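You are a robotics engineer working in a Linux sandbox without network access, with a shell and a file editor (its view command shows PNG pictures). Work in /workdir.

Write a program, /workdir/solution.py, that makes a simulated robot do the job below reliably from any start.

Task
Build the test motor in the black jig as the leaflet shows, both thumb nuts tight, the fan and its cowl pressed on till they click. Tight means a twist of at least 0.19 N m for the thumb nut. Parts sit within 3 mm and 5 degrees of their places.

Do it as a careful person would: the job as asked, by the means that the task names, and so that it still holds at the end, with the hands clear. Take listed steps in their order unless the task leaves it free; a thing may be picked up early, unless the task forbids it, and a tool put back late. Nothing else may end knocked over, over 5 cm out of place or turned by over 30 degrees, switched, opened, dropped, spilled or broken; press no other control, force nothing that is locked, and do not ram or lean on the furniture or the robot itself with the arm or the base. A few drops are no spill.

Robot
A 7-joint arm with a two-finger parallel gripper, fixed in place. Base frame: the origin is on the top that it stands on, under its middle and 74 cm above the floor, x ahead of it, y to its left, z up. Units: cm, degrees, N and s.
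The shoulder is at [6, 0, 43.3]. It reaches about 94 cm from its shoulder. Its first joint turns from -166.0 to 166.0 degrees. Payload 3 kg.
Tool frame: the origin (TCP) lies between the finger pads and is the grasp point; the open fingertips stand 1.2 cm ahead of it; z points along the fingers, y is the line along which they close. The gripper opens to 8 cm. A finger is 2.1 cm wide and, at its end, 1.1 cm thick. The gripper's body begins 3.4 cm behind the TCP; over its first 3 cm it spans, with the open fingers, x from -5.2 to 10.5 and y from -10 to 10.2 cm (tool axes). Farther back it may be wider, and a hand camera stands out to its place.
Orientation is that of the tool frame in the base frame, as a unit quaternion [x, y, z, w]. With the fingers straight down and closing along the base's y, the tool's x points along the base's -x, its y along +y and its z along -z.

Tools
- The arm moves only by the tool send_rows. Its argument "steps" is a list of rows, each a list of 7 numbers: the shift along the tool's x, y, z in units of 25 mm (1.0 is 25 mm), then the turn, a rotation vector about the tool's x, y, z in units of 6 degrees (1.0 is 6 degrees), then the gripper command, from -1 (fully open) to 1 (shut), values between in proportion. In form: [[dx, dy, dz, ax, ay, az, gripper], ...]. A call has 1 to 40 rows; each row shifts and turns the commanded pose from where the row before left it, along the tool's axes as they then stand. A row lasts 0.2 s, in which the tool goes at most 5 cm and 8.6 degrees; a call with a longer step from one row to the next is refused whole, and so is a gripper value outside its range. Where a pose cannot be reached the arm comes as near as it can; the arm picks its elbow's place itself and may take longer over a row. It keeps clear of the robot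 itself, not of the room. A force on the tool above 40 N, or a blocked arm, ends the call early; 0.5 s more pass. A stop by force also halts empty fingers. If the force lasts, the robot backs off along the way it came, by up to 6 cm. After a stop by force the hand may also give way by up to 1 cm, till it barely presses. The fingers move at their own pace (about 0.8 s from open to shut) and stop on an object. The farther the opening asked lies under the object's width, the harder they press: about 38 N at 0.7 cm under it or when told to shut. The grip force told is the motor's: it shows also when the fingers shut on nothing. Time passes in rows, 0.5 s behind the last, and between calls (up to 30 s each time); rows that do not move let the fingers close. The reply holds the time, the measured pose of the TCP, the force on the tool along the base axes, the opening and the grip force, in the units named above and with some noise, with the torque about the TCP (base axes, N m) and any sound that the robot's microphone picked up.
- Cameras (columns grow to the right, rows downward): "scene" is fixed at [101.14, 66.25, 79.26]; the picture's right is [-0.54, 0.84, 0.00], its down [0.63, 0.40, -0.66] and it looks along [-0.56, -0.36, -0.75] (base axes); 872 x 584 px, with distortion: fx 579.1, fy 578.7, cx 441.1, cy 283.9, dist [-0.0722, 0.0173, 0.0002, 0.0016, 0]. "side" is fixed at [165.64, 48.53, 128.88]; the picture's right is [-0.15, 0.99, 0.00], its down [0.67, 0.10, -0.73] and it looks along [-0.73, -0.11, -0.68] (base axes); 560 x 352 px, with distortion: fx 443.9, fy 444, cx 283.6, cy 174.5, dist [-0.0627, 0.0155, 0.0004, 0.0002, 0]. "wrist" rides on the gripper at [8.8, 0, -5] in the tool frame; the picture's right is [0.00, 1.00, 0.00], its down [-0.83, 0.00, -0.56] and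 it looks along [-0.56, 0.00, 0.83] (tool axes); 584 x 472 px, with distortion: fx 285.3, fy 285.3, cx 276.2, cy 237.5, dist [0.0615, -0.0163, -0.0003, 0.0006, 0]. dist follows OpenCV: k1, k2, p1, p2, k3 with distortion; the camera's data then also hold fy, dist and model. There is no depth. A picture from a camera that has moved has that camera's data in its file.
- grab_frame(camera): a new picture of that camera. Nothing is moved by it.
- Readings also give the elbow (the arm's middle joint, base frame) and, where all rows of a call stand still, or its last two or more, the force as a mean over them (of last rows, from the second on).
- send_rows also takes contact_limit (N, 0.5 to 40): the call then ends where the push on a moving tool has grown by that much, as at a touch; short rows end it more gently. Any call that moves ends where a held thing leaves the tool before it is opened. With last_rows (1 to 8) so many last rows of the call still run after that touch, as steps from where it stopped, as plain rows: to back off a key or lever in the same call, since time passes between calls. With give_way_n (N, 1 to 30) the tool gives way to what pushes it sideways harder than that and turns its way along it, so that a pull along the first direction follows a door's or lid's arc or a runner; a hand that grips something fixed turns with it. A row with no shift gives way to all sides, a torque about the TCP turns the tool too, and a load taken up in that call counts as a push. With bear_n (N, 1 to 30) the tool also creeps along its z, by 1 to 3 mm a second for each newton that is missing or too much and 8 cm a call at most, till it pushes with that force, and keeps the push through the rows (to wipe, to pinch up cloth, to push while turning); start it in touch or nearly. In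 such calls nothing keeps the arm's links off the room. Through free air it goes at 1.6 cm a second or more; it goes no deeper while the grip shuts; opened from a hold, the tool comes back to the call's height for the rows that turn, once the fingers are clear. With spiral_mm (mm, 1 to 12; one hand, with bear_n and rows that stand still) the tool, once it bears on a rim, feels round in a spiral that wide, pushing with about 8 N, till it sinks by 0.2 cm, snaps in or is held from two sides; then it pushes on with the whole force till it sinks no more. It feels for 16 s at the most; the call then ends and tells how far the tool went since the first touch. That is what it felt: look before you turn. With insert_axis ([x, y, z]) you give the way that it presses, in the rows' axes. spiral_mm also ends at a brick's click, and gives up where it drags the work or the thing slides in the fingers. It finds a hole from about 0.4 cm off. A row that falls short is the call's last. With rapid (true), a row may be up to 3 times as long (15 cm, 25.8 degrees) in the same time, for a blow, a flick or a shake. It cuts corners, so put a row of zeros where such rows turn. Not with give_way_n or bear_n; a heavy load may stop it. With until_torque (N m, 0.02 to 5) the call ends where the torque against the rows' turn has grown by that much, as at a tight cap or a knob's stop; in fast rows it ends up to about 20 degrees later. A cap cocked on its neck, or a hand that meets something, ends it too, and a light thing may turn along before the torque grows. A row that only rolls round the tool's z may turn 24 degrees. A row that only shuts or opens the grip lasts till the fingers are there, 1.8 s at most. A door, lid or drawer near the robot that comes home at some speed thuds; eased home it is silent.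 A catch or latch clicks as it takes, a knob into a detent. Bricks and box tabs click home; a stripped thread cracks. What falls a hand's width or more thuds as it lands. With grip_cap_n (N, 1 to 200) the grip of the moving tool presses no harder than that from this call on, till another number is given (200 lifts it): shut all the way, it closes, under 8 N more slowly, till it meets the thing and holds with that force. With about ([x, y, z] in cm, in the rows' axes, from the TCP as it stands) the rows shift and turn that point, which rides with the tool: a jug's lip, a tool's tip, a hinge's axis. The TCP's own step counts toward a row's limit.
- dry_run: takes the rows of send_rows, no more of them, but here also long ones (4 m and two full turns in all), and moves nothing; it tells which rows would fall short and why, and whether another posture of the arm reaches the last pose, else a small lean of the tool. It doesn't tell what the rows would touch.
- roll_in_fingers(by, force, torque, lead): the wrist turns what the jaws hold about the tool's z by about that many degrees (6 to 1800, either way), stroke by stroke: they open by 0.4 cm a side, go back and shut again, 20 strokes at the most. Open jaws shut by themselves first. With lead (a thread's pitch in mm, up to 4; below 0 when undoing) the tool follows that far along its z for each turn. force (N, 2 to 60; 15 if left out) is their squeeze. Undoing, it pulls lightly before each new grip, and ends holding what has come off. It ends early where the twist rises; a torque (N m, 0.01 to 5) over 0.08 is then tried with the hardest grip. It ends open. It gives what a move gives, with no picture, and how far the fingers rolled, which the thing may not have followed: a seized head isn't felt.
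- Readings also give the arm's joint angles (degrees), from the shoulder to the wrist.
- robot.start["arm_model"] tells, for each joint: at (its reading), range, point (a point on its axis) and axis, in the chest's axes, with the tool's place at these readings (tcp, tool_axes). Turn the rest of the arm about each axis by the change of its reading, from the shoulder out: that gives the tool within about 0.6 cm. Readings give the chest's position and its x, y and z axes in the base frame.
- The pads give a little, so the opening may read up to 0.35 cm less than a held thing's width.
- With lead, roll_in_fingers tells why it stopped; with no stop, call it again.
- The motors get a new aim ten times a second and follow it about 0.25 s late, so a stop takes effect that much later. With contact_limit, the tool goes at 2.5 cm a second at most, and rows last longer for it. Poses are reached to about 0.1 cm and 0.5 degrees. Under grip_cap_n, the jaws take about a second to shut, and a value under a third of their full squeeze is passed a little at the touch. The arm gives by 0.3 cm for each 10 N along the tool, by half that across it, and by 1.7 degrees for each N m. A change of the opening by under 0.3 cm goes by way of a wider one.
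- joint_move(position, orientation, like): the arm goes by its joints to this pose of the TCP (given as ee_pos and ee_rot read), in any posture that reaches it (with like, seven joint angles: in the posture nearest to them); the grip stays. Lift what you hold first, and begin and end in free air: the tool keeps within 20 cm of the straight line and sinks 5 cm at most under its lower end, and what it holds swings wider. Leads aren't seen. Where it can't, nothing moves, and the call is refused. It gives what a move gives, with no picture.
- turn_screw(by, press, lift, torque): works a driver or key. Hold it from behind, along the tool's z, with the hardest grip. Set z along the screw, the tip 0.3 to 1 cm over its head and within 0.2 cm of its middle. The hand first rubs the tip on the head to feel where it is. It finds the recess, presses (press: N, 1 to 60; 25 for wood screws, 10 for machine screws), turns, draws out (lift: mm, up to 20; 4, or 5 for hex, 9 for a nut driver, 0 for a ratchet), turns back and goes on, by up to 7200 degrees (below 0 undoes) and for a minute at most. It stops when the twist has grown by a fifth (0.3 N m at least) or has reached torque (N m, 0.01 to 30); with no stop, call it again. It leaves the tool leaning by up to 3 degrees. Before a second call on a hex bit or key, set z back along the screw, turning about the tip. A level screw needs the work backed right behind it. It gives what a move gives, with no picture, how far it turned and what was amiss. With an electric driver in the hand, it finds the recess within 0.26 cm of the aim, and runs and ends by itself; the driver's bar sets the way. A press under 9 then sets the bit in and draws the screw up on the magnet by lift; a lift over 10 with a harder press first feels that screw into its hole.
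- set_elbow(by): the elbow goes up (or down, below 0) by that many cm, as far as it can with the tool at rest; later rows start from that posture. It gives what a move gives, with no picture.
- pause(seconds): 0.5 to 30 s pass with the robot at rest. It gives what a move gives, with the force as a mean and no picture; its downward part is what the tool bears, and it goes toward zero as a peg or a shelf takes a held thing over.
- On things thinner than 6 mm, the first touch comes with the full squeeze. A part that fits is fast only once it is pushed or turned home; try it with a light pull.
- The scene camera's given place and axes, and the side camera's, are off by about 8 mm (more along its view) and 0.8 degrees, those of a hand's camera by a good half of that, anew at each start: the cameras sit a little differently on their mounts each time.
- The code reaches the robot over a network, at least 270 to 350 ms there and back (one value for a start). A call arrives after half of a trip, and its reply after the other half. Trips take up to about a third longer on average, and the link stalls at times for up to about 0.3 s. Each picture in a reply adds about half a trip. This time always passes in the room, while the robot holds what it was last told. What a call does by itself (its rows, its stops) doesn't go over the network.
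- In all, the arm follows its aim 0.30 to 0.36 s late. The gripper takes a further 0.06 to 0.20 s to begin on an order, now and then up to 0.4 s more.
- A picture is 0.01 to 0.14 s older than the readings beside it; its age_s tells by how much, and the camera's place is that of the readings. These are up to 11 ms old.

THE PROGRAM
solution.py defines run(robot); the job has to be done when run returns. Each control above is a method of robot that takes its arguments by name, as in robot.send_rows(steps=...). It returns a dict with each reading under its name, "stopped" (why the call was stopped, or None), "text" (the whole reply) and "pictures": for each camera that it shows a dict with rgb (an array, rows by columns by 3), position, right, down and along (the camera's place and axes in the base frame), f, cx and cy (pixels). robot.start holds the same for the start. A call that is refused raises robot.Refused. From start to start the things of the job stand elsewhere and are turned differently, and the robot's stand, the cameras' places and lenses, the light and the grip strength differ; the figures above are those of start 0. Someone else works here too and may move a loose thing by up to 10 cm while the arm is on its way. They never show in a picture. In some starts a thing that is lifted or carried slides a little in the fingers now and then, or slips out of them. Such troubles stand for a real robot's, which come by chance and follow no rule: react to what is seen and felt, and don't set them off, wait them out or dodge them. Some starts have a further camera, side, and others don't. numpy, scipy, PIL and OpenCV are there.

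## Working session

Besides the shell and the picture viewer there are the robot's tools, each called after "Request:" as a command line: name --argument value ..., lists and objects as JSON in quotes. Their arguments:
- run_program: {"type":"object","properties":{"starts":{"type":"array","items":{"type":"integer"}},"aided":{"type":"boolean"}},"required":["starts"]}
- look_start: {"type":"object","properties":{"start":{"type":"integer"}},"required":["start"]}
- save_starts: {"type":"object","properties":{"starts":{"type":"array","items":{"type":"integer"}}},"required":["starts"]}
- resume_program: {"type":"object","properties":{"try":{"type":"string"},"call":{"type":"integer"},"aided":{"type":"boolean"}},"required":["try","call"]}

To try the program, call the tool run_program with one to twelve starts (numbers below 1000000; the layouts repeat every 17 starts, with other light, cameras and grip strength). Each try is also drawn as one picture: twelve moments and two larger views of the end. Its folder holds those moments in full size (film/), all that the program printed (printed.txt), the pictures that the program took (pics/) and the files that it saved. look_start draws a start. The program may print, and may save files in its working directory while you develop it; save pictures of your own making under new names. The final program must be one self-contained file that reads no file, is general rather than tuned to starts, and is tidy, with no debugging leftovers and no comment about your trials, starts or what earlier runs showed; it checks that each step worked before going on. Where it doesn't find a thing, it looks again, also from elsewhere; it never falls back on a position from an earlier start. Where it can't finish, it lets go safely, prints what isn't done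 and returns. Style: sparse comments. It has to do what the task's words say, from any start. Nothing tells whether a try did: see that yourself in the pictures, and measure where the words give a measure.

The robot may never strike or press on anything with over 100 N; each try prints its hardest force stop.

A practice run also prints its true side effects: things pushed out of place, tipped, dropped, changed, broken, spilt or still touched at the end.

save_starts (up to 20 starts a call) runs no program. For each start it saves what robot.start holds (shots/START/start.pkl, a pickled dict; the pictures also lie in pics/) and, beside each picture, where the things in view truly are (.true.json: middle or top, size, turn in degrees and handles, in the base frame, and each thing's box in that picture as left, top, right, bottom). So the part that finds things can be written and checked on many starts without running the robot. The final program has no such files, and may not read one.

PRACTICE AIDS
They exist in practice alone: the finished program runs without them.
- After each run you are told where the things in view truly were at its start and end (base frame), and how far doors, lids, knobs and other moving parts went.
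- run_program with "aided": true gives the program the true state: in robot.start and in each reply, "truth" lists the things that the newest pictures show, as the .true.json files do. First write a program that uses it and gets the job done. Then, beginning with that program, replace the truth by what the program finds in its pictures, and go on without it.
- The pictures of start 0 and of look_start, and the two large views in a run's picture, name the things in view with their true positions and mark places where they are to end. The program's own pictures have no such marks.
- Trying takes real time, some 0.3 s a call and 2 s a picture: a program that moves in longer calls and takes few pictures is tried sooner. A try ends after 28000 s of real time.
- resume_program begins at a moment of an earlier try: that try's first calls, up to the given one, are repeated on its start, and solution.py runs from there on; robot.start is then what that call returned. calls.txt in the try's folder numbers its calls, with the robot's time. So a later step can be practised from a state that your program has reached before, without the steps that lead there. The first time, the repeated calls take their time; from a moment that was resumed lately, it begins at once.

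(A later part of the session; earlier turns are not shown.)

```bash
cd /workdir; ls; wc -l src/*; cat mk.sh
```

```text
__pycache__
armstart.pkl
bench.py
benchpics.pkl
cal.pkl
cases.pkl
cases.py
cases27.pkl
cases27.py
casesb.pkl
dev.py
drop.py
e1.py
e2.py
e3.py
e4.py
e5.py
e6.py
e7.py
edit.py
fb0.pkl
fb1.pkl
fing.pkl
fit0.py
force.py
found.pkl
geo.py
ih.pkl
ih0.pkl
ih1.pkl
insp0.pkl
insp1.pkl
jigs.pkl
leaf.pkl
lg.sh
lib0.py
main0.py
main1.py
main2.py
main3.py
main4.py
mem.txt
mk.sh
mont.py
mount15.pkl
o1.txt
o2.txt
p1.py
p10.py
p11.py
p12.py
p13.py
p14.py
p15.py
p2.py
p3.py
p4.py
p5.py
p6.py
p7.py
p8.py
p9.py
pics
plans.py
runs
sheet.py
shots
show.py
solution.py
src
src_v1
src_v2
src_v3
src_v4
src_v5
src_v6
start0
stop.py
summ.sh
t1.py
t10.py
t11.py
t12.py
t13.py
t14.py
t15.py
t16.py
t17.py
t18.py
t19.py
t2.py
t20.py
t21.py
t22.py
t23.py
t24.py
t25.py
t26.py
t27.py
t28.py
t29.py
t3.py
t30.py
t31.py
t32.py
t33.py
t34.py
t35.py
t36.py
t37.py
t38.py
t4.py
t40.py
t41.py
t42.py
t43.py
t44.py
t45.py
t46.py
t47.py
t48.py
t49.py
t5.py
t50.py
t51.py
t52.py
t53.py
t54.py
t55.py
t56.py
t57.py
t58.py
t59.py
t6.py
t60.py
t61.py
t62.py
t63.py
t64.py
t65.py
t66.py
t67.py
t68.py
t69.py
t7.py
t70.py
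t71.py
t72.py
t73.py
t74.py
t75.py
t8.py
t9.py
v
worlds.pkl
    80 src/a_base.py
    98 src/b_find.py
    98 src/b_fit.py
   192 src/b_see.py
   143 src/b_shapes.py
   127 src/c_kin.py
   222 src/d_room.py
   245 src/e_plan.py
   277 src/f_sight.py
   447 src/g_job.py
    96 src/x_dev.py
  2025 total
#!/bin/bash
# ./mk.sh -> dev build (logging); ./mk.sh final -> clean build; ./mk.sh extra.py -> dev build + extra
cd /workdir; cat src/a_base.py src/b_see.py src/b_shapes.py src/b_fit.py src/b_find.py src/c_kin.py src/d_room.py src/e_plan.py src/f_sight.py src/g_job.py > solution.py
if [ "$1" != final ]; then cat src/x_dev.py "$@" >> solution.py; fi; python3 -m py_compile solution.py
```

```bash
cd /workdir; cat src/a_base.py src/c_kin.py src/d_room.py
```

```text
"""Builds the test motor in its jig, in the order of the leaflet. Units: cm, degrees, N."""
from collections import namedtuple
from contextlib import contextmanager, suppress
from copy import copy
from functools import cached_property, lru_cache
from itertools import compress, product

import cv2
import numpy as np
from scipy.optimize import least_squares
from scipy.spatial.transform import Rotation

UP = np.array([0.0, 0.0, 1.0])


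class Failed(Exception):
    """A step that did not work."""


def vec(*values):
    return np.array(values, float)


def norm(v):
    return np.sqrt(np.einsum("...i,...i", v, v))


def wrap(angle, period=360):
    return (angle + period / 2) % period - period / 2


def heading(v):
    return np.degrees(np.arctan2(v[1], v[0]))


def level(yaw):
    return vec(np.cos(np.radians(yaw)), np.sin(np.radians(yaw)), 0)


def turn(rotvec):
    return Rotation.from_rotvec(rotvec, degrees=True).as_matrix()


def rotvec(matrix):
    return Rotation.from_matrix(matrix).as_rotvec(degrees=True)


def frame(position=(0, 0, 0), rotation=np.eye(3)):
    pose = np.eye(4)
    pose[:3, :3], pose[:3, 3] = rotation, position
    return pose


def upright(x, y, z=0.0, yaw=0.0):
    return frame((x, y, z), turn(UP * yaw))


def hand_at(position, yaw, lean=0.0):
    """Fingers down, the camera looking towards yaw; lean swings the fingertips that way."""
    return frame(position, turn(UP * yaw) @ turn((0, 180 - lean, 0)))


def shifted(pose, shift):
    return frame(pose[:3, 3] + shift, pose[:3, :3])


def raised(pose, height):
    return shifted(pose, UP * height)


def inverse(pose):
    return frame(-pose[:3, :3].T @ pose[:3, 3], pose[:3, :3].T)


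def carry(pose, points):
    return points @ np.swapaxes(pose[..., :3, :3], -1, -2) + pose[..., None, :3, 3]


def tilt_of(pose):
    return np.degrees(np.arccos(np.clip(pose[2, 2], -1, 1)))


# ---------------------------------------------------------------- arm geometry

def dot(a, b):
    return (a * b).sum(-1)


def swing(axis, angle, v):
    """Turns vectors about an axis by angles in radians."""
    cos, sin = np.cos(angle)[..., None], np.sin(angle)[..., None]
    return v * cos + np.cross(axis, v) * sin + axis * dot(axis, v)[..., None] * (1 - cos)


def angle_about(axis, v, goal):
    return np.arctan2(dot(axis, np.cross(v, goal)), dot(v, goal) - dot(axis, v) * dot(axis, goal))


def two_turns(first, second, v, goal, branch):
    """Angles about two square axes, the second applied first, that bring v to goal; nan where none do."""
    a, b = dot(first, goal), dot(second, v)
    rest = dot(v, v) - a * a - b * b
    side = branch * np.sqrt(np.where(rest > 0, rest, np.nan))
    middle = a[..., None] * first + b[..., None] * second + side[..., None] * np.cross(first, second)
    return angle_about(first, middle, goal), angle_about(second, v, middle)


class Kinematics:
    def __init__(self, start):
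        model, chest = start["arm_model"], vec(*start["chest position"])
        self.at = vec(*model["at"])
        self.low, self.high = np.array(model["range"], float).T
        self.points = np.array(model["point"]) + chest
        self.axes = np.array(model["axis"]) / norm(model["axis"])[:, None]
        self.tool = frame(model["tcp"] + chest, turn(rotvec(np.array(model["tool_axes"]).T)))
        self.shoulder = self.points[0]

    def forward(self, joints):
        """Tool poses, joint points and joint axes for rows of joint angles."""
        pose = np.tile(np.eye(4), (len(joints), 1, 1))
        points, axes = [], []
        for point, axis, angle in zip(self.points, self.axes, (joints - self.at).T):
            points.append(pose[:, :3, :3] @ point + pose[:, :3, 3])
            axes.append(pose[:, :3, :3] @ axis)
            step = np.tile(np.eye(4), (len(joints), 1, 1))
            step[:, :3, :3] = turn(angle[:, None] * axis)
            step[:, :3, 3] = point - step[:, :3, :3] @ point
            pose = pose @ step
        return pose @ self.tool, np.stack(points, 1), np.stack(axes, 1)

    def postures(self, pose):
        """Rows of all joint angles that reach a pose, in steps of the last joint."""
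        axes, points = self.axes, self.points
        shoulder, elbow, wrist = points[0], points[3], points[4]
        move = pose @ inverse(self.tool)
        last = np.radians(np.arange(self.low[6] + 4, self.high[6] - 4, 1.5) - self.at[6])
        seen = points[6] + swing(axes[6], last, carry(inverse(move), shoulder[None]) - points[6]) - wrist
        upper, fore = (v - axes[3] * dot(axes[3], v) for v in (shoulder - elbow, wrist - elbow))
        cos = (dot(upper, upper) + dot(fore, fore) - dot(seen, seen)) / (2 * norm(upper) * norm(fore))
        inner = angle_about(axes[3], fore, upper)
        bend = inner - np.sign(inner) * np.arccos(np.where(abs(cos) < 0.999, cos, np.nan))
        branches = vec((1, 1), (1, -1), (-1, 1), (-1, -1)).T[..., None]
        roll, pitch = two_turns(axes[4], axes[5], seen,
                                elbow + swing(axes[3], -bend, shoulder - elbow) - wrist, branches[0])

        def by_shoulder(v):
            for axis, angle in zip(axes[3:], (bend, roll, pitch, last)):
                v = swing(axis, -angle, v)
            return v @ move[:3, :3].T

        base, lift = two_turns(axes[0], axes[1], axes[2] + 0 * seen, by_shoulder(axes[2]), branches[1])
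        swivel = angle_about(axes[2], axes[1], swing(axes[1], -lift, swing(axes[0], -base, by_shoulder(axes[1]))))
        joints = np.stack(np.broadcast_arrays(base, lift, swivel, bend, roll, pitch, last), -1).reshape(-1, 7)
        middle = (self.low + self.high) / 2
        joints = middle + wrap(np.degrees(joints[np.isfinite(joints).all(1)]) + self.at - middle)
        return joints[((joints > self.low + 3) & (joints < self.high - 3)).all(1) & (abs(joints[:, [2, 4]]) < 110).all(1)]

    def solve(self, pose, near=None):
        """The easiest posture for a pose, or the one nearest to given angles; None if there is none."""
        joints = self.postures(pose)
        if not len(joints):
            return None
        room = np.minimum(joints - self.low, self.high - joints)
        cost = (np.maximum(15 - room, 0) ** 2).sum(1) * 10
        if near is None:
            cost += joints[:, 2] ** 2 + 0.15 * joints[:, 4] ** 2
        else:
            cost += ((joints - near) ** 2).sum(1)
        return joints[cost.argmin()]


def shell(low, high, step=1.0):
    """Points on the faces of a box."""
    ticks = [np.linspace(a, b, int(np.ceil(abs(b - a) / step)) + 1) for a, b in zip(low, high)]
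    grid = np.stack(np.meshgrid(*ticks), -1).reshape(-1, 3)
    return grid[(np.isclose(grid, low) | np.isclose(grid, high)).any(1)]


def balls(points, radius=0.0):
    return np.c_[points, np.full(len(points), radius)]


def hand_balls():
    """The gripper's body with its camera and flange, as centres and radii in the tool frame."""
    round_part = np.linspace((0, -5.8, -7.7), (0, 6.2, -7.0), 9)
    box = shell((-3.15, -10.1, -10), (3.15, 10.25, -3.4), 1.3)
    box = box[norm(box[:, None] - round_part).min(1) > 4.6]
    fittings = [shell((-5.25, -1.7, -8), (-3.5, 1.7, -4.45), 1.8), shell((7.5, -1.4, -8.5), (10.6, 1.4, -5.1), 1.7)]
    return np.vstack([balls(round_part, 4.75), balls(np.vstack([box, *fittings])),
                      vec((5.8, 0, -8.2, 0.7), (0, 0, -13, 5), (0, 0, -18, 5.5), (0, 0, -24, 6), (-4.2, -4.2, -12.7, 3.8))])


HAND = hand_balls()


def finger_points(opening):
    finger = np.vstack([shell((-1.05, 0, -0.4), (1.05, 1.1, 1.2), 1.1), shell((-1.05, 0, -3.4), (1.05, 2.3, -0.4), 1.2)])
    finger[:, 1] += opening / 2
    return np.vstack([finger, finger * (1, -1, 1)])


def link_balls(points, axes):
    """Centres and radii of balls that cover the wrist, the forearm and the elbow."""
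    elbow, wrist, knuckle = points[:, 3], points[:, 4], points[:, 6] - 10.7 * axes[:, 6]
    centres = [wrist, wrist + 7 * axes[:, 5], (wrist + knuckle) / 2, wrist - 10 * axes[:, 4] + 6 * axes[:, 5],
               wrist - 19 * axes[:, 4], wrist - 28 * axes[:, 4], elbow]
    return np.stack(centres, 1), vec(6.5, 6.5, 6.5, 6, 7, 7.5, 10)


# ---------------------------------------------------------------- moving

def inside_bench(bench, points):
    """How far points lie from the bench's front edge, or from where the mat ends."""
    along, across = np.moveaxis(carry(inverse(bench), points)[..., :2], -1, 0)
    return np.minimum(across + 17.5, 60 - abs(along))


def least_gap(things, centres, radii, far=9.0):
    """For sets of balls, the least gap to the things or to the bench, which counts 2 cm lower."""
    floor = (centres[..., 2] - radii).min(-1)
    return np.minimum((gaps(things, centres, far) - radii).min(-1), np.where(floor > 0.08, floor + 2, floor - 0.1))


NO_LOAD = np.zeros((0, 3))
MOST_FOLDED = 167


class Slipped(Failed):
    """The part has left the fingers."""


class Refused(Failed):
    """The arm would not make a move."""


class Arm:
    def __init__(self, robot, things):
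        self.robot, self.things = robot, things
        self.kinematics = Kinematics(robot.start)
        self.opening = 8.0
        self.load = NO_LOAD
        self.bench = None
        self.trail = []
        self.clicked = False
        self.note(robot.start)
        self.pose = self.measured

    def call(self, control, **arguments):
        try:
            self.note(control(**arguments))
        except self.robot.Refused as refusal:
            raise Refused(f"a move was refused: {refusal}") from refusal

    def note(self, reply):
        self.stopped = reply.get("stopped") or "out of reach" * ("out of reach" in reply.get("text", ""))
        self.clicked |= any(sound in str(reply.get("heard")) for sound in ("snap", "click"))
        self.measured = frame(reply["ee_pos"], Rotation.from_quat(reply["ee_rot"]).as_matrix())
        self.joints = vec(*reply["joint angles"])
        self.width = reply["grip_width"]

    def obstacles(self, skip=()):
        return [thing for thing in self.things if thing.pose is not None and thing not in skip]

    def hand_clearance(self, tools, opening=None, skip=(), load=None):
        """For poses of the tool, the least gap between the room and the hand with its load."""
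        fingers = finger_points(self.width if opening is None else opening)
        hand = np.vstack([HAND, balls(fingers), balls(self.load if load is None else load)])
        return least_gap(self.obstacles(skip), carry(tools, hand[:, :3]), hand[:, 3])

    def clearance(self, joints, opening=None, skip=(), load=None):
        """The same for rows of joint angles, with the arm's links."""
        tools, points, axes = self.kinematics.forward(np.atleast_2d(joints))
        links = least_gap(self.obstacles(skip), *link_balls(points, axes), 14.0)
        return np.minimum(links, self.hand_clearance(tools, opening, skip, load))

    def posture(self, pose, near=None):
        return self.kinematics.solve(pose, near)

    def postures(self, poses):
        """Joint angles that follow a list of poses without a change of posture, or None."""
        path = []
        for pose in poses:
            joints = self.posture(pose, path[-1] if path else None)
            if joints is None or path and abs(joints - path[-1]).max() > 40:
                return None
            path.append(joints)

    def waypoints(self, pose, joints):
        """A pose, and others above it, leaning or farther from the arm's column, and over the jig, with their postures."""
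        outwards = level(heading(pose[:3, 3] - self.kinematics.shoulder))
        vias = [shifted(pose, UP * up + outwards * out) for up in (0.5, 3, 6, 10, 15, 22, 30) for out in (0, 7, 15)]
        vias += [frame(pose[:3, 3] + UP * up, turn(np.cross(UP, outwards) * 25) @ pose[:3, :3]) for up in (6, 12, 18)]
        vias += [hand_at(self.bench[:3, 3] + UP * height, heading(self.bench[:3, 3])) for height in (28, 40)]
        stops = [(via, self.posture(via, joints)) for via in vias[1:]]
        return [(pose, joints)] + [(via, q) for via, q in stops if q is not None and q[3] < MOST_FOLDED + 5]

    def route(self, goal, joints, barred):
        """The shortest and lowest way to a pose that keeps clear of the room, and a load over the bench."""
        inside = min(5, *inside_bench(self.bench, vec(self.pose[:3, 3], goal[:3, 3]))) - 1 if len(self.load) else -np.inf
        ends = vec(self.joints, joints)
        end_gaps = self.clearance(ends) - 0.15
        if end_gaps[1] < -0.3:
            raise Failed("there is no room for the arm at its goal")

        @lru_cache(None)
        def leg(first, second):
            """By how much a leg's gap exceeds the 2 cm wanted of it, or the less that its tight ends allow."""
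            sweep = np.linspace(first, second, int(abs(vec(*second) - first).max() / 2) + 2)
            gap, away = self.clearance(sweep), norm(sweep[:, None] - ends)
            if (gap < (end_gaps + 0.03 * away).min(1).clip(max=0.3)).any() or second in barred and first == tuple(self.joints):
                return -np.inf
            strays = inside_bench(self.bench, self.kinematics.forward(sweep)[0][:, :3, 3]).min() < inside
            return min((gap - (end_gaps + 0.08 * away).min(1).clip(max=2)).min(), -1.5 if strays else 0)

        def cost(route):
            postures = np.array([self.joints] + [q for _, q in route])
            folded = (postures[1:-1, 3] > MOST_FOLDED).sum()
            highest = max(pose[2, 3] for pose, _ in route)
            return norm(np.diff(postures, axis=0)).sum() / 10 + len(route) + highest / 3 + 30 * folded

        def routes():
            yield [(goal, joints)]
            firsts, lasts = self.waypoints(self.pose, self.joints), self.waypoints(goal, joints)
            yield from sorted(([first] * (first is not firsts[0]) + [last] * (last is not lasts[0]) + [lasts[0]]
                               for first, last in product(firsts, lasts)), key=cost)

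        best, best_gap = None, -9
        for route in routes():
            stops = [tuple(self.joints)] + [tuple(q) for _, q in route]
            legs = list(zip(stops, stops[1:]))
            if all(leg(*ends) >= best_gap for ends in legs[::2] + legs[1::2]):
                best, best_gap = route, min(leg(*ends) for ends in legs) + 0.1
                if best_gap > 0:
                    break
        if best is None:
            raise Failed("there is no clear way for the arm")
        return best

    def stages(self, pose, joints):
        """Splits a move so that no piece of it swings a load far."""
        sweep, up = np.linspace(self.joints, joints, 40)[:-2], self.pose[2, :3]
        for tool, q in zip(self.kinematics.forward(sweep)[0], sweep):
            if len(self.load) and tool[2, :3] @ up < np.cos(np.radians(13)):
                up = tool[2, :3]
                yield tool, q
        yield pose, joints

    def travel(self, goal, joints=None):
        """Goes through free air to a pose."""
        joints = self.posture(goal) if joints is None else joints
        if joints is None:
            raise Failed("a pose is out of reach")
        lowest, barred = carry(self.pose, self.load)[:, 2].min(initial=1), []
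        if lowest < 0.6:
            self.slide(raised(self.pose, 0.8 - lowest), 0.5, contact_limit=5)
        while True:
            try:
                for pose, q in self.route(goal, joints, barred):
                    for stage in self.stages(pose, q):
                        self.jump(*stage)
                return
            except Refused:
                barred.append(tuple(q))
                if len(barred) > 5:
                    raise

    def rise(self):
        """Lifts the hand over all parts."""
        lowest = carry(self.pose, np.vstack([HAND[:, :3], finger_points(8), self.load]))[:, 2].min()
        if lowest < 13:
            stops = self.waypoints(raised(self.pose, 13 - lowest), self.joints)[1:]
            self.travel(*min(stops, key=lambda stop: norm(stop[1] - self.joints)
                             + 99 * (self.clearance(stop[1])[0] < 2 or stop[1][3] > MOST_FOLDED)))

    def jump(self, pose, joints=None):
        """One move by the joints, which ends more exactly than rows do; a short one may go by rows instead."""
        joints = self.joints if joints is None else joints
        try:
            self.call(self.robot.joint_move, position=pose[:3, 3].tolist(), like=joints.tolist(),
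                      orientation=Rotation.from_matrix(pose[:3, :3]).as_quat().tolist())
            self.pose = self.measured if self.stopped else pose
            self.check_load()
        except Refused:
            if abs(joints - self.joints).max() > 25 or norm(pose[:3, 3] - self.pose[:3, 3]) > 9:
                raise
            self.slide(pose, 1.0, contact_limit=8)
        if self.stopped:
            raise Failed(f"a move was stopped: {self.stopped}")

    def check_load(self):
        self.trail = self.trail[-1:] + [self.measured[:3, 3]]
        if len(self.load) and self.width < 0.3:
            self.pose = self.measured
            raise Slipped("the part slipped out of the fingers")

    def rows(self, rows, **options):
        grip = float(np.clip(1 - self.opening / 4, -1, 1))
        self.call(self.robot.send_rows, steps=[[*map(float, row), grip] for row in rows], **options)
        self.check_load()

    def slide(self, goal, pace=2.0, **options):
        """Goes straight to a pose, pace cm a row; tells whether it got there without a stop."""
        start = self.pose
        shift, spin = goal[:3, 3] - start[:3, 3], rotvec(start[:3, :3].T @ goal[:3, :3])
        count = int(np.clip(np.ceil(max(norm(shift) / pace, norm(spin) / 6)), 1, 40))
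        self.rows([[*(shift @ start[:3, :3] @ turn(spin * i / count) / count / 2.5), *(spin / count / 6)]
                   for i in range(count)], **options)
        if "out of reach" in self.stopped:
            goal = self.measured
        elif self.stopped:
            done = (self.measured[:3, 3] - start[:3, 3]) @ shift / max(shift @ shift, 1e-6)
            goal = frame(start[:3, 3] + shift * done, start[:3, :3] @ turn(spin * np.clip(done, 0, 1)))
        self.pose = goal
        return not self.stopped

    def lower(self, height, pace, limit):
        """Goes straight down to a height, or till it pushes with the limit; gives how far above that it ended."""
        self.slide(raised(self.pose, height - self.pose[2, 3]), pace, contact_limit=limit)
        return self.measured[2, 3] - height

    def grip(self, opening):
        self.opening = opening
        self.rows([[0] * 6])

    def roll(self, **options):
        self.call(self.robot.roll_in_fingers, **options)
        self.pose, self.opening = self.measured, self.width
        self.check_load()
```

```bash
cd /workdir; cat src/e_plan.py; cat src/b_shapes.py
```

```text
# ---------------------------------------------------------------- planning grasps

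ANY_HEADING, END_FACES = range(0, 360, 10), ()
ANY_LEAN = 0, -15, 15, -30, 30, -42, 42, -52, -58
RIGHTING_LEANS = -52, -58, -42, 30, 42, -30, 15, -15
REVERSIBLE = "bearing", "stator", "housing"

# The tilt from which a part that is let go still falls upright.
TIPPING = {"front shield": 30, "bearing": 50, "stator": 30, "rotor": 1, "housing": 30,
           "rear shield": 60, "nut": 12, "fan": 62, "cowl": 42}

# Where a part is gripped (x and z on it), its width there, the hand's headings against its long axis, the height that the
# fingertips stay over, the hand's lean, how far the jaws are off centre and off square, and how much wider they open.
# The first grip is the one to mount a part with; the others serve to move it.
Grip = namedtuple("Grip", "x z width headings floor lean aside skew spare", defaults=[0, 0, 0, 0, 1.5])
EAR_GRIP = Grip(4.3, 1.4, 2.4, (0, 180))
GRIPS = {
    "front shield": [Grip(STUD, 7.1, 1.1, (90, 270)), Grip(STUD, 7.1, 1.1, (0, 45, 65, 115, 135, 180, 225, 245, 295, 315))],
    "bearing": [Grip(0, 1.45, 2.6, ANY_HEADING)],
    "stator": [Grip(0, 5.0, 4.6, ANY_HEADING)],
    "rotor": [Grip(0, 9.4, 1.0, ANY_HEADING)],
    "housing": [Grip(0, 6.5, 5.6, ANY_HEADING)],
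    "rear shield": [Grip(0, 1.6, 5.7, (0, 180)), Grip(0, 1.6, 5.7, (20, 38, 142, 160, 200, 218, 322, 340)), EAR_GRIP],
    "nut": [Grip(0, 2.7, 2.5, ANY_HEADING)],
    "fan": [Grip(0, 2.25, 1.6, ANY_HEADING, 0.8)],
    "cowl": [Grip(0, 2.3, 5.7, ANY_HEADING)],
}
RIGHTING_GRIPS = {
    "front shield": [Grip(STUD, 6.2, 1.1, ANY_HEADING), Grip(STUD, 4.0, 1.1, ANY_HEADING)],
    "bearing": [Grip(0, 0.9, 2.6, ANY_HEADING), Grip(-0.8, 0.6, 1.2, END_FACES)],
    "stator": [Grip(0, 4.0, 4.6, ANY_HEADING), Grip(0.7, 2.5, 5.0, END_FACES)],
    "rotor": [Grip(0, 9.2, 1.0, ANY_HEADING), Grip(0, 6.0, 3.1, ANY_HEADING), Grip(0, 2.2, 1.0, ANY_HEADING)],
    "housing": [Grip(0, 5.6, 5.6, ANY_HEADING), Grip(1.3, 3.1, 6.2, END_FACES)],
    "rear shield": [EAR_GRIP, Grip(0, 0.8, 5.7, (0, 180))],
    "nut": [Grip(0, 2.6, 2.5, ANY_HEADING), Grip(-0.8, 1.5, 3.0, END_FACES)],
    "fan": [Grip(0, 0.6, 4.2, ANY_HEADING)],
    "cowl": [Grip(0, 2.0, 5.7, ANY_HEADING), Grip(1.3, 1.5, 3.0, END_FACES)],
}


def end_over_end(shape):
    return frame(2 * shape.middle, turn((180, 0, 0)))


def jaw_lines(part, grip):
    """Points and level directions along which the jaws may close on a part, each with the way its top then points."""
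    if grip.headings is END_FACES:
        lines = [(carry(part.pose, vec((0, 0, grip.z)))[0], side * part.pose[:3, 2], UP) for side in (-1, 1)]
    else:
        poses = [part.pose] + [part.pose @ end_over_end(part.shape)] * (part.kind in REVERSIBLE and not part.standing)
        lines = [(carry(pose, vec((end, 0, grip.z)))[0], pose[:3, :3] @ level(angle + 90), pose[:3, 2])
                 for pose, end, angle in product(poses, {grip.x, -grip.x}, grip.headings)]
    return [line for line in lines if abs(line[1][2]) < (0.25 if grip.headings is END_FACES else 0.1)]


def hand_poses(part, grip):
    """Poses of the hand at a part that keep its body clear of it; at a lying part, those that come from its top end."""
    sin, cos = abs(np.sin(np.radians(grip.lean))), np.cos(np.radians(grip.lean))
    depth = 1.2 * cos + 1.05 * sin
    lowest = grip.floor + depth + (0.35 if part.kind == "bearing" and sin > 0.6 else 0.22)
    back = grip.aside - np.sign(grip.lean) * max(1.2 * sin - 1.05 * cos, 0)
    poses = []
    for point, jaws, top in jaw_lines(part, grip):
        yaw = heading(jaws) - 90 + grip.skew
        height = max(point[2] + (depth + grip.x) * (grip.headings is END_FACES), lowest)
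        pose = hand_at(vec(*point[:2], height) + back * level(yaw), yaw, grip.lean)
        inwards = grip.x != EAR_GRIP.x or pose[:2, 2] @ (part.middle - point)[:2] > -0.1
        if inwards and (abs(grip.lean) < 40 or pose[:2, 2] @ top[:2] < 0.1):
            poses.append([shifted(pose, -retreat * pose[:3, 2]) for retreat in ((0,) if part.standing else (0, 0.3, 0.55, 0.8))])
    if not poses:
        return []
    clear = (gaps([part], carry(np.array(poses), HAND[:, :3]), 6.5) - HAND[:, 3]).min(-1) > 0.1
    return [depths[fits.argmax()] for depths, fits in zip(poses, clear) if fits.any()]


def in_fingers(kind, held):
    """Of the poses in the hand that look alike, the one with the part's top to the wrist and its y along the jaws."""
    if kind in REVERSIBLE and held[2, 2] > 0:
        held = held @ end_over_end(SHAPES[kind])
    return held if SHAPES[kind].period else held @ upright(0, 0, 0, heading(held[1, :3]) - 90)


def rests(kind, held):
    """Ways to put a held part down at the origin so that it comes to rest upright or, failing that, lying."""
    body = np.vstack([HAND, balls(finger_points(4))])
    turns = [np.eye(3)] + [hand_at(UP, 0, lean)[:3, :3] @ held[:3, :3] for lean in sorted(range(-80, 81, 2), key=abs)]
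    for aim in (tilt_of(look.rest) for look in LOOKS[kind]):
        last = -np.inf
        for rotation in sorted(turns, key=lambda rotation: abs(tilt_of(rotation) - aim) // 2):
            off = abs(tilt_of(rotation) - aim)
            if last + 7 < off <= (30 if aim else TIPPING[kind]):
                rest = frame(-UP * (SHAPES[kind].lines[:, :3] @ rotation[2]).min() * (aim + off > 0), rotation)
                if (carry(rest @ inverse(held), body[:, :3])[:, 2] - body[:, 3]).min() > 0.15:
                    last = off
                    yield rest


class Reach:
    """A pose of the hand at a part, with a straight way out of it."""

    def __init__(self, arm, part, pose, way, opening, skip):
        self.pose, self.way, self.opening = pose, way, opening
        self.above, self.held = shifted(pose, way), inverse(pose) @ part.pose
        self.joints = arm.postures([shifted(pose, way * share) for share in (0, 0.3, 0.6, 1)])
        self.gap = -np.inf
        if self.joints is not None:
            self.gap = arm.clearance(self.joints, opening, (part, *skip), NO_LOAD).min()
        for failed in part.mishaps:
            if norm((failed @ inverse(self.held))[:3, 3]) < 0.4 and norm(rotvec(failed[:3, :3].T @ self.held[:3, :3])) < 14:
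                self.gap = min(self.gap, 1.5) - 0.85


def ways_out(part, pose, opening):
    """Straight moves that take the open fingers clear of a part: up, or backwards for a leaning hand."""
    directions = [UP]
    if pose[2, 2] > -0.8:
        back = -pose[:3, 2] * (1, 1, 0) / norm(pose[:2, 2])
        directions += [0.6 * UP + 0.8 * back, 0.2 * UP + 0.98 * back]
    between = carry(pose, shell((-1.05, -opening / 2 - 1, -3), (1.05, opening / 2 + 1, 1.2)))
    for direction in directions:
        lengths = np.arange(2, 14, 0.25)
        clear = gaps([part], between + lengths[:, None, None] * direction).min(1) > 1.5
        yield direction * lengths[clear.argmax()]


def best_reach(arm, part, poses, opening, skip=(), enough=1.5):
    """Of some poses of the hand at a part, the one with the most room and the easiest posture; or None."""
    free = arm.hand_clearance(np.reshape(poses, (-1, 4, 4)), opening, (part, *skip), NO_LOAD) > 0
    options = [(pose, arm.posture(pose)) for pose in compress(poses, free)]
    options = [(pose, joints) for pose, joints in options if joints is not None]
    if not options:
        return None
    joints = np.array([joints for _, joints in options])
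    roll = (arm.kinematics.low[6] + arm.kinematics.high[6]) / 2
    strains = 2e-3 * (abs(joints[:, 2]) + abs(joints[:, 4]) / 2 + abs(joints[:, 6] - roll) / 3)
    spaces = arm.clearance(joints, opening, (part, *skip), NO_LOAD)
    merits = np.where(spaces > 0, np.minimum(spaces, enough) - strains, -np.inf)
    best, best_merit = None, -np.inf
    for index in np.argsort(-merits):
        for way in ways_out(part, options[index][0], opening) if merits[index] > best_merit + 0.05 else ():
            reach = Reach(arm, part, options[index][0], way, opening, skip)
            merit = min(reach.gap, enough) - strains[index] - 0.03 * norm(way[:2])
            if reach.gap > 0 and merit > best_merit + 0.05:
                best, best_merit = reach, merit
    return best


def plan_grasp(arm, part, grips, good=0.7, skip=()):
    """The first of the grips with a good gap round it, or else the roomiest; None if there is none."""
    best = None
    for grip in grips:
        width = max(min(grip.width + abs(grip.skew) / 16, 2 * part.shape.reach), grip.width)
        reach = best_reach(arm, part, hand_poses(part, grip), min(width + grip.spare, 8), skip)
        if reach and (not best or reach.gap > best.gap + 0.05):
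            best, best.grip = reach, grip
        if best and best.gap > good:
            break
    return best


def righting_grips(part):
    """The grips that can stand a tumbled part up or, if none can, turn it much of the way."""
    grips, tilt = [], tilt_of(part.pose)
    for lean, grip in product(RIGHTING_LEANS, RIGHTING_GRIPS[part.kind]):
        for pose in hand_poses(part, grip._replace(lean=lean))[:1]:
            rest = next(rests(part.kind, in_fingers(part.kind, inverse(pose) @ part.pose)), part.pose)
            grips.append((tilt_of(rest), grip._replace(lean=lean)))
    return [grip for end, grip in grips if end <= TIPPING[part.kind]] or [grip for end, grip in grips if end < tilt - 30]


def any_grip(part):
    """The grips that serve to move a part as it is now, the best first."""
    grips = [grip._replace(lean=lean) for lean in ANY_LEAN for grip in (GRIPS if part.standing else RIGHTING_GRIPS)[part.kind]]
    steep = [grip for grip in grips if abs(grip.lean) < 40]
    grips += [grip._replace(aside=aside) for grip in steep for aside in (-0.55, 0.55) if aside * grip.lean <= 0]
    if part.standing:
        return grips
    steep = [grip for grip in grips if abs(grip.lean) < 40 and grip.width < 5 and 1 < tilt_of(part.pose) < 170]
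    return righting_grips(part) + grips + [grip._replace(skew=skew) for skew in (20, -20, 40, -40) for grip in steep
                                           if abs(skew) * part.shape.reach < 130]


def room(reach):
    return reach.gap if reach else 0.0


Sweep = namedtuple("Sweep", "merit poses joints end")
FREEING = 10


def plan_sweep(arm, part, rake, held):
    """The best way to push a part into the open with the far ear of the rear shield, held so; or None."""
    load = carry(held, rake.shape.lines[::3, :3])
    gripped_end = np.sign(inverse(held)[0, 3])
    others = arm.obstacles((part, rake))
    lengths = np.arange(0, 21.0)
    sweeps = []
    for yaw, side in product(range(0, 360, 10), (-1, 1)):
        push, back = level(yaw + 90) * side, level(yaw) * gripped_end
        places = part.middle * (1, 1, 0) + lengths[:, None] * push
        radius = norm((carry(part.pose, part.shape.lines[:, :3]) - places[0])[:, :2]).max()
        start = raised(upright(*places[0], yaw) @ upright(4.4 * gripped_end, -side * (1.9 + radius)), 0.2) @ inverse(held)
        way_in = [shifted(start, back * distance + UP * height)
                  for distance, height in ((9, 2), (6, 1.7), (3, 1.4), (0, 1.1), (0, 0))]
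        joints = arm.postures(way_in)
        if joints is None or arm.clearance(joints, EAR_GRIP.width, (rake,), load).min() < 0.25:
            continue
        clear = np.minimum(gaps(others, places + UP), inside_bench(arm.bench, places) - 2) - radius
        openness = np.minimum(gaps(others, places + 8 * UP), gaps(others, places + UP) - radius + 1).clip(max=5)
        q, gap = joints[-1], arm.clearance(joints, EAR_GRIP.width, (part, rake), load).min()
        for length, place, spare, merit in list(zip(lengths, places, clear, openness))[1:]:
            end = shifted(start, push * (length + 0.7))
            q = arm.posture(end, q)
            if q is None or spare < min(clear[0], 0.4):
                break
            gap = min(gap, arm.clearance(q, EAR_GRIP.width, (part, rake), load)[0])
            if gap < 0.25:
                break
            if length > 2:
                poses = [way_in[0], *way_in[-2:], end, shifted(end, -push), shifted(end, 0.8 * UP - push)]
                sweeps.append(Sweep(merit + 2 * min(gap, 0.8) - 0.08 * length, poses, joints[0], place))
    here, best = part.pose, None
    for sweep in sorted(sweeps, key=lambda sweep: -sweep.merit)[:12]:
        part.pose = shifted(here, sweep.end - carry(here, part.shape.middle[None])[0] * (1, 1, 0))
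        sweep = sweep._replace(merit=sweep.merit + 10 * min(room(plan_grasp(arm, part, any_grip(part), skip=(rake,))), 0.7))
        best = max(best or sweep, sweep, key=lambda sweep: sweep.merit)
        if best.merit > FREEING:
            break
    part.pose = here
    return best


@contextmanager
def without(things):
    """Plans as if some things were gone."""
    poses = [thing.pose for thing in things]
    for thing in things:
        thing.pose = None
    try:
        yield
    finally:
        for thing, pose in zip(things, poses):
            thing.pose = pose


def both_ends(*items):
    return [(*item[:-1], side * item[-1]) for item in items for side in (-1, 1)]


def mirrored(*boxes):
    return [np.sort(np.array(box) * (sx, sy, 1), 0) for box in boxes for sx in (-1, 1)
            for sy in ((-1, 1) if box[0][1] > 0 else (1,))]


def fourfold(*points):
    return np.array([(sx * x, sy * y, z) for x, y, z in points for sx in (-1, 1) for sy in (-1, 1)])


STUD = 4.6
SHAPES = {
    "jig": Shape(
        boxes=[((-7.5, -3.5, 0), (7.5, 3.5, 3))], circles=[(0.8, 3)], period=180,
        spots=[("yellow", fourfold((6.25, 0.6, 3.6), (6.25, 1.6, 3.6), (5.1, 1.7, 3.6), (4.1, 1.7, 3.6))),
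               ("grey", fourfold((2, 1, 3), (2, 2.8, 3), (6, 2.9, 3)))]),
    "block": Shape(
        boxes=[((-2.2, -2.2, 0), (2.2, 2.2, 3.5))] + mirrored(((2.2, -1.1, 0), (4.4, 1.1, 0.4))),
        circles=[(0.6, 3.5)], period=180,
        spots=[("black", ring(1.9, 3.3), ring(1.9, 0.3)), ("not black", ring(5, 2)),
               ("black", fourfold((1.9, 1.9, 3.3), (4, 0.7, 0.4)))]),
    "leaflet": Shape(
        boxes=[((-21, 0, 0), (21, 0.1, 29.7))], period=360, rest=frame((0, 0, 0.6), turn((-30, 0, 0))),
        spots=[("white", [(x, 0, z) for x in np.linspace(-19, 19, 9) for z in np.linspace(2, 28, 6)]),
               ("edge", [(x, 0, z) for x in np.linspace(-20, 20, 9) for z in (0, 29.7)],
                [(x, 0, z) for x in (-21, 21) for z in range(3, 28, 4)])]),
    "front shield": Shape(
        tubes=[(0.62, 1.4, 0, 0.75), (1.4, 2.84, 0, 1.0), (1.4, 1.6, 1.0, 1.25)]
        + both_ends((0, 0.55, 1.0, 7.2, STUD), (0, 0.3, 7.2, 9.4, STUD)),
        boxes=mirrored(((2.5, -1.2, 0), (5.7, 1.2, 1.0))), period=180,
        spots=[("pale", ring(2.3, 1)), ("not pale", ring(3.8, 0.5)), ("pale", fourfold((3.5, 0.8, 1), (5.3, 0.8, 1)))]),
    "bearing": Shape(
        tubes=[(0.58, 1.27, 0.03, 1.18)], circles=[(0.78, 1.2), (1.08, 1.2)],
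        spots=[("orange", ring(0.9, 1.2)), ("not orange", ring(2, 1.2))]),
    "stator": Shape(
        tubes=[(1.78, 2.28, 0.6, 4.38), (1.8, 2.2, 4.38, 4.96), (1.8, 2.15, 0.04, 0.6)],
        spots=[("copper", ring(2, 4.8)), ("dark", ring(0.7, 4.6))]),
    "rotor": Shape(
        tubes=[(0, 0.5, 0, 10), (0, 1.54, 4.0, 6.8), (0, 0.74, 3.2, 7.62), (0, 0.33, 10, 11.22)],
        spots=[("grey", ring(1.15, 6.85)), ("edge", ring(1.55, 6.85), ring(0.6, 7.65, 4), ring(0.35, 11.3, 4)),
               ("not black", ring(2.4, 5.4))]),
    "housing": Shape(tubes=[(2.4, 2.8, 0, 6.2)], spots=[("blue", ring(2.6, 6), ring(2.6, 3))]),
    "rear shield": Shape(
        tubes=[(0.62, 2.85, 0.3, 1.3), (2.2, 2.5, 1.3, 1.6)],
        boxes=mirrored(((2.5, -1.2, 0.3), (5.7, 1.2, 1.28))), period=180,
        circles=both_ends((0.37, 1.28, STUD), (0.37, 0.28, STUD)) + [(1.3, 0), (2.35, 0)],
        spots=[("pale", ring(1.8, 1.3)), ("not pale", ring(3.8, 0.8)), ("pale", fourfold((3.5, 0.8, 1.3), (5.3, 0.8, 1.3))),
               ("smooth", ring(1.4, 1.3))]),
    "nut": Shape(
        tubes=[(0.37, 1.22, 2.06, 2.97), (0.37, 0.8, 0, 2.06)],
        spots=[("yellow", ring(0.85, 2.7), ring(0.5, 0.8, 4)), ("not yellow", ring(2.2, 2))]),
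    "fan": Shape(
        tubes=[(0.37, 0.8, 0.2, 2), (0.37, 2.1, 0, 0.2)],
        spots=[("grey", ring(1.7, 0.3), ring(0.58, 2, 4)), ("not grey", ring(2.8, 0.3))]),
    "cowl": Shape(
        tubes=[(2.6, 2.84, 0, 2.96), (0, 2.6, 2.84, 2.96)], circles=product((0.66, 1.06, 1.32, 1.68, 1.95, 2.3), (2.8, 3)),
        spots=[("black", ring(2.5, 2.8), ring(2.5, 0.3)), ("not black", ring(3.7, 1.5)), ("edge", ring(1.5, 3), ring(2.4, 3))]),
}
SHAPES.update({
    "jig fittings": Shape(boxes=mirrored(((5.7, -2.1, 3), (6.7, 2.1, 3.7)), ((3.6, 1.25, 3), (5.7, 2.1, 3.7)),
                                         ((7.5, -1.4, 0), (10.5, 1.4, 0.6)))),
    "stand": Shape(boxes=[((-20, -12.9, 6.7), (14.65, 21.7, 10.25)), ((-20, 11.5, 10), (-9, 22.5, 120))],
                   tubes=[(0, 10.8, 0, 7), (0, 8.5, 10, 48, 6), (0, 10, 10, 24, -2)]),
    "open fingertips": Shape(strokes=[vec(*ends) * (1, side, 1) for side in (-1, 1) for ends in (
        ((-1.24, 4.25, -0.4), (-1.24, 4.9, -0.41)), ((-1.1, 4.11, -0.31), (-1.1, 4.1, 0.17)),
        ((0.3, 4.3, 1.17), (0.3, 5.15, 1.18)), ((0.81, 5.01, -0.53), (0.77, 5.02, 0.47)),
        ((-1.1, 4.98, -0.46), (0.6, 4.97, -0.47)))]),
    "leaflet room": Shape(boxes=[((-22, -1, -2), (22, 20, 30.7))]),
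    "motor": Shape(tubes=[(0, 2.9, 3, 13)] + both_ends((0, 1.25, 3, 14.2, STUD))),
    "wall": Shape(boxes=[((-70, 45, 0), (70, 55, 110))]),
    "unseen": Shape(boxes=[((-50, -18, 0), (50, 32, 11.5))]),
})

# The ways a dropped part may lie, the colour that is absent round it, and those it shows from any side, from its heart outwards.
Tumble = namedtuple("Tumble", "rotations absent spots")
TUMBLES = {
    "front shield": Tumble([(107, 0, 0)], "metal", [
        ("metal", ring(0.6, 0.2)),
        ("metal", fourfold(*((STUD, 0.3, z) for z in (2.5, 4, 5.5, 7, 8.5))),
         list(product((-5.2, -3.4, 3.4, 5.2), (1.2,), (0, 1))), list(product((-1, 1), (2.65,), (0, 1))))]),
    "bearing": Tumble([(0, 90, 0)], "orange", [("edge", ring(0.9, 0.6)), ("edge", ring(1.25, 0.1), ring(1.25, 1.1))]),
    "stator": Tumble([(0, 90, 0)], "black", [("black", ring(1.4, 2), ring(1.4, 3)), ("copper", ring(1, 0.3), ring(1, 4.7))]),
    "rotor": Tumble([(0, 90, 0)], "black", [
        ("grey", ring(1, 5), ring(1, 5.8)), ("edge", *(ring(0.4, z, 4) for z in (0.5, 2, 8.5, 10)))]),
    "housing": Tumble([(0, 90, 0)], "blue", [("blue", ring(2, 3.1)), ("blue", ring(2.4, 0.6), ring(2.4, 5.6))]),
    "rear shield": Tumble([(0, 180, 0)], "pale", [
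        ("pale", ring(1.8, 0.8)), ("pale", fourfold((3.5, 0.8, 0.8), (5.3, 0.8, 0.8))), ("edge", ring(1.3, 0))]),
    "nut": Tumble([(0, 78, 0), (0, 180, 0)], "yellow", [
        ("yellow", ring(0.55, 1.5)), ("yellow", ring(0.85, 2.5), ring(0.55, 0.5))]),
    "fan": Tumble([(0, 138, 0), (0, 180, 0)], "grey", [("grey", ring(0.6, 0.8)), ("grey", ring(1.7, 0.1))]),
    "cowl": Tumble([(0, 90, 0), (0, 180, 0)], "black", [("black", ring(2.5, 1.5)), ("black", ring(2.5, 0.4), ring(2.5, 2.6))]),
}


def tumbled(shape, tumble, rotation):
    """The shape as it shows when it lies turned."""
    look = copy(shape)
    points = (shape.lines[:, :3] - shape.middle) @ rotation.T
    look.period = shape.period if abs(rotation[2, 2]) > 0.999 else 360
    heart, *outer = ((colour, np.vstack(spots)) for colour, *spots in tumble.spots)
    sides, core = ring(1, 0), heart[1].mean(0)
    look.rest = frame(-rotation @ core * (1, 1, 0) - UP * (shape.lines[:, :3] @ rotation[2]).min(), rotation)
    tight = sides * ((points @ sides.T).max(0) + 0.9)[:, None]
    wide = sides * (norm(shape.lines[:, :3] - core).max() + 0.5)
    look.spots = [heart, ("not " + tumble.absent, wide @ rotation + core),
                  *outer, ("not " + tumble.absent, tight @ rotation + shape.middle)]
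    return look


LOOKS = {kind: [SHAPES[kind]] + [tumbled(SHAPES[kind], tumble, turn(rotation)) for rotation in tumble.rotations]
         for kind, tumble in TUMBLES.items()}


class Thing:
    def __init__(self, kind, pose=None, loose=False):
        self.kind, self.shape, self.pose, self.loose = kind, SHAPES[kind], pose, loose
        self.mishaps = []

    @property
    def standing(self):
        return tilt_of(self.pose) < 10

    @property
    def middle(self):
        return carry(self.pose, self.shape.middle[None])[0]

    def local(self, points):
        return (points - self.pose[:3, 3]) @ self.pose[:3, :3]


def gaps(things, points, far=12.0, hollow=False):
    """The distance of each point from the nearest of the things, up to far."""
    gap = np.full(points.shape[:-1], far)
    for thing in things:
        near = norm(points - thing.middle) < thing.shape.reach + far
        if near.any():
            gap[near] = np.minimum(gap[near], thing.shape.gap(thing.local(points[near]), hollow))
    return gap
```

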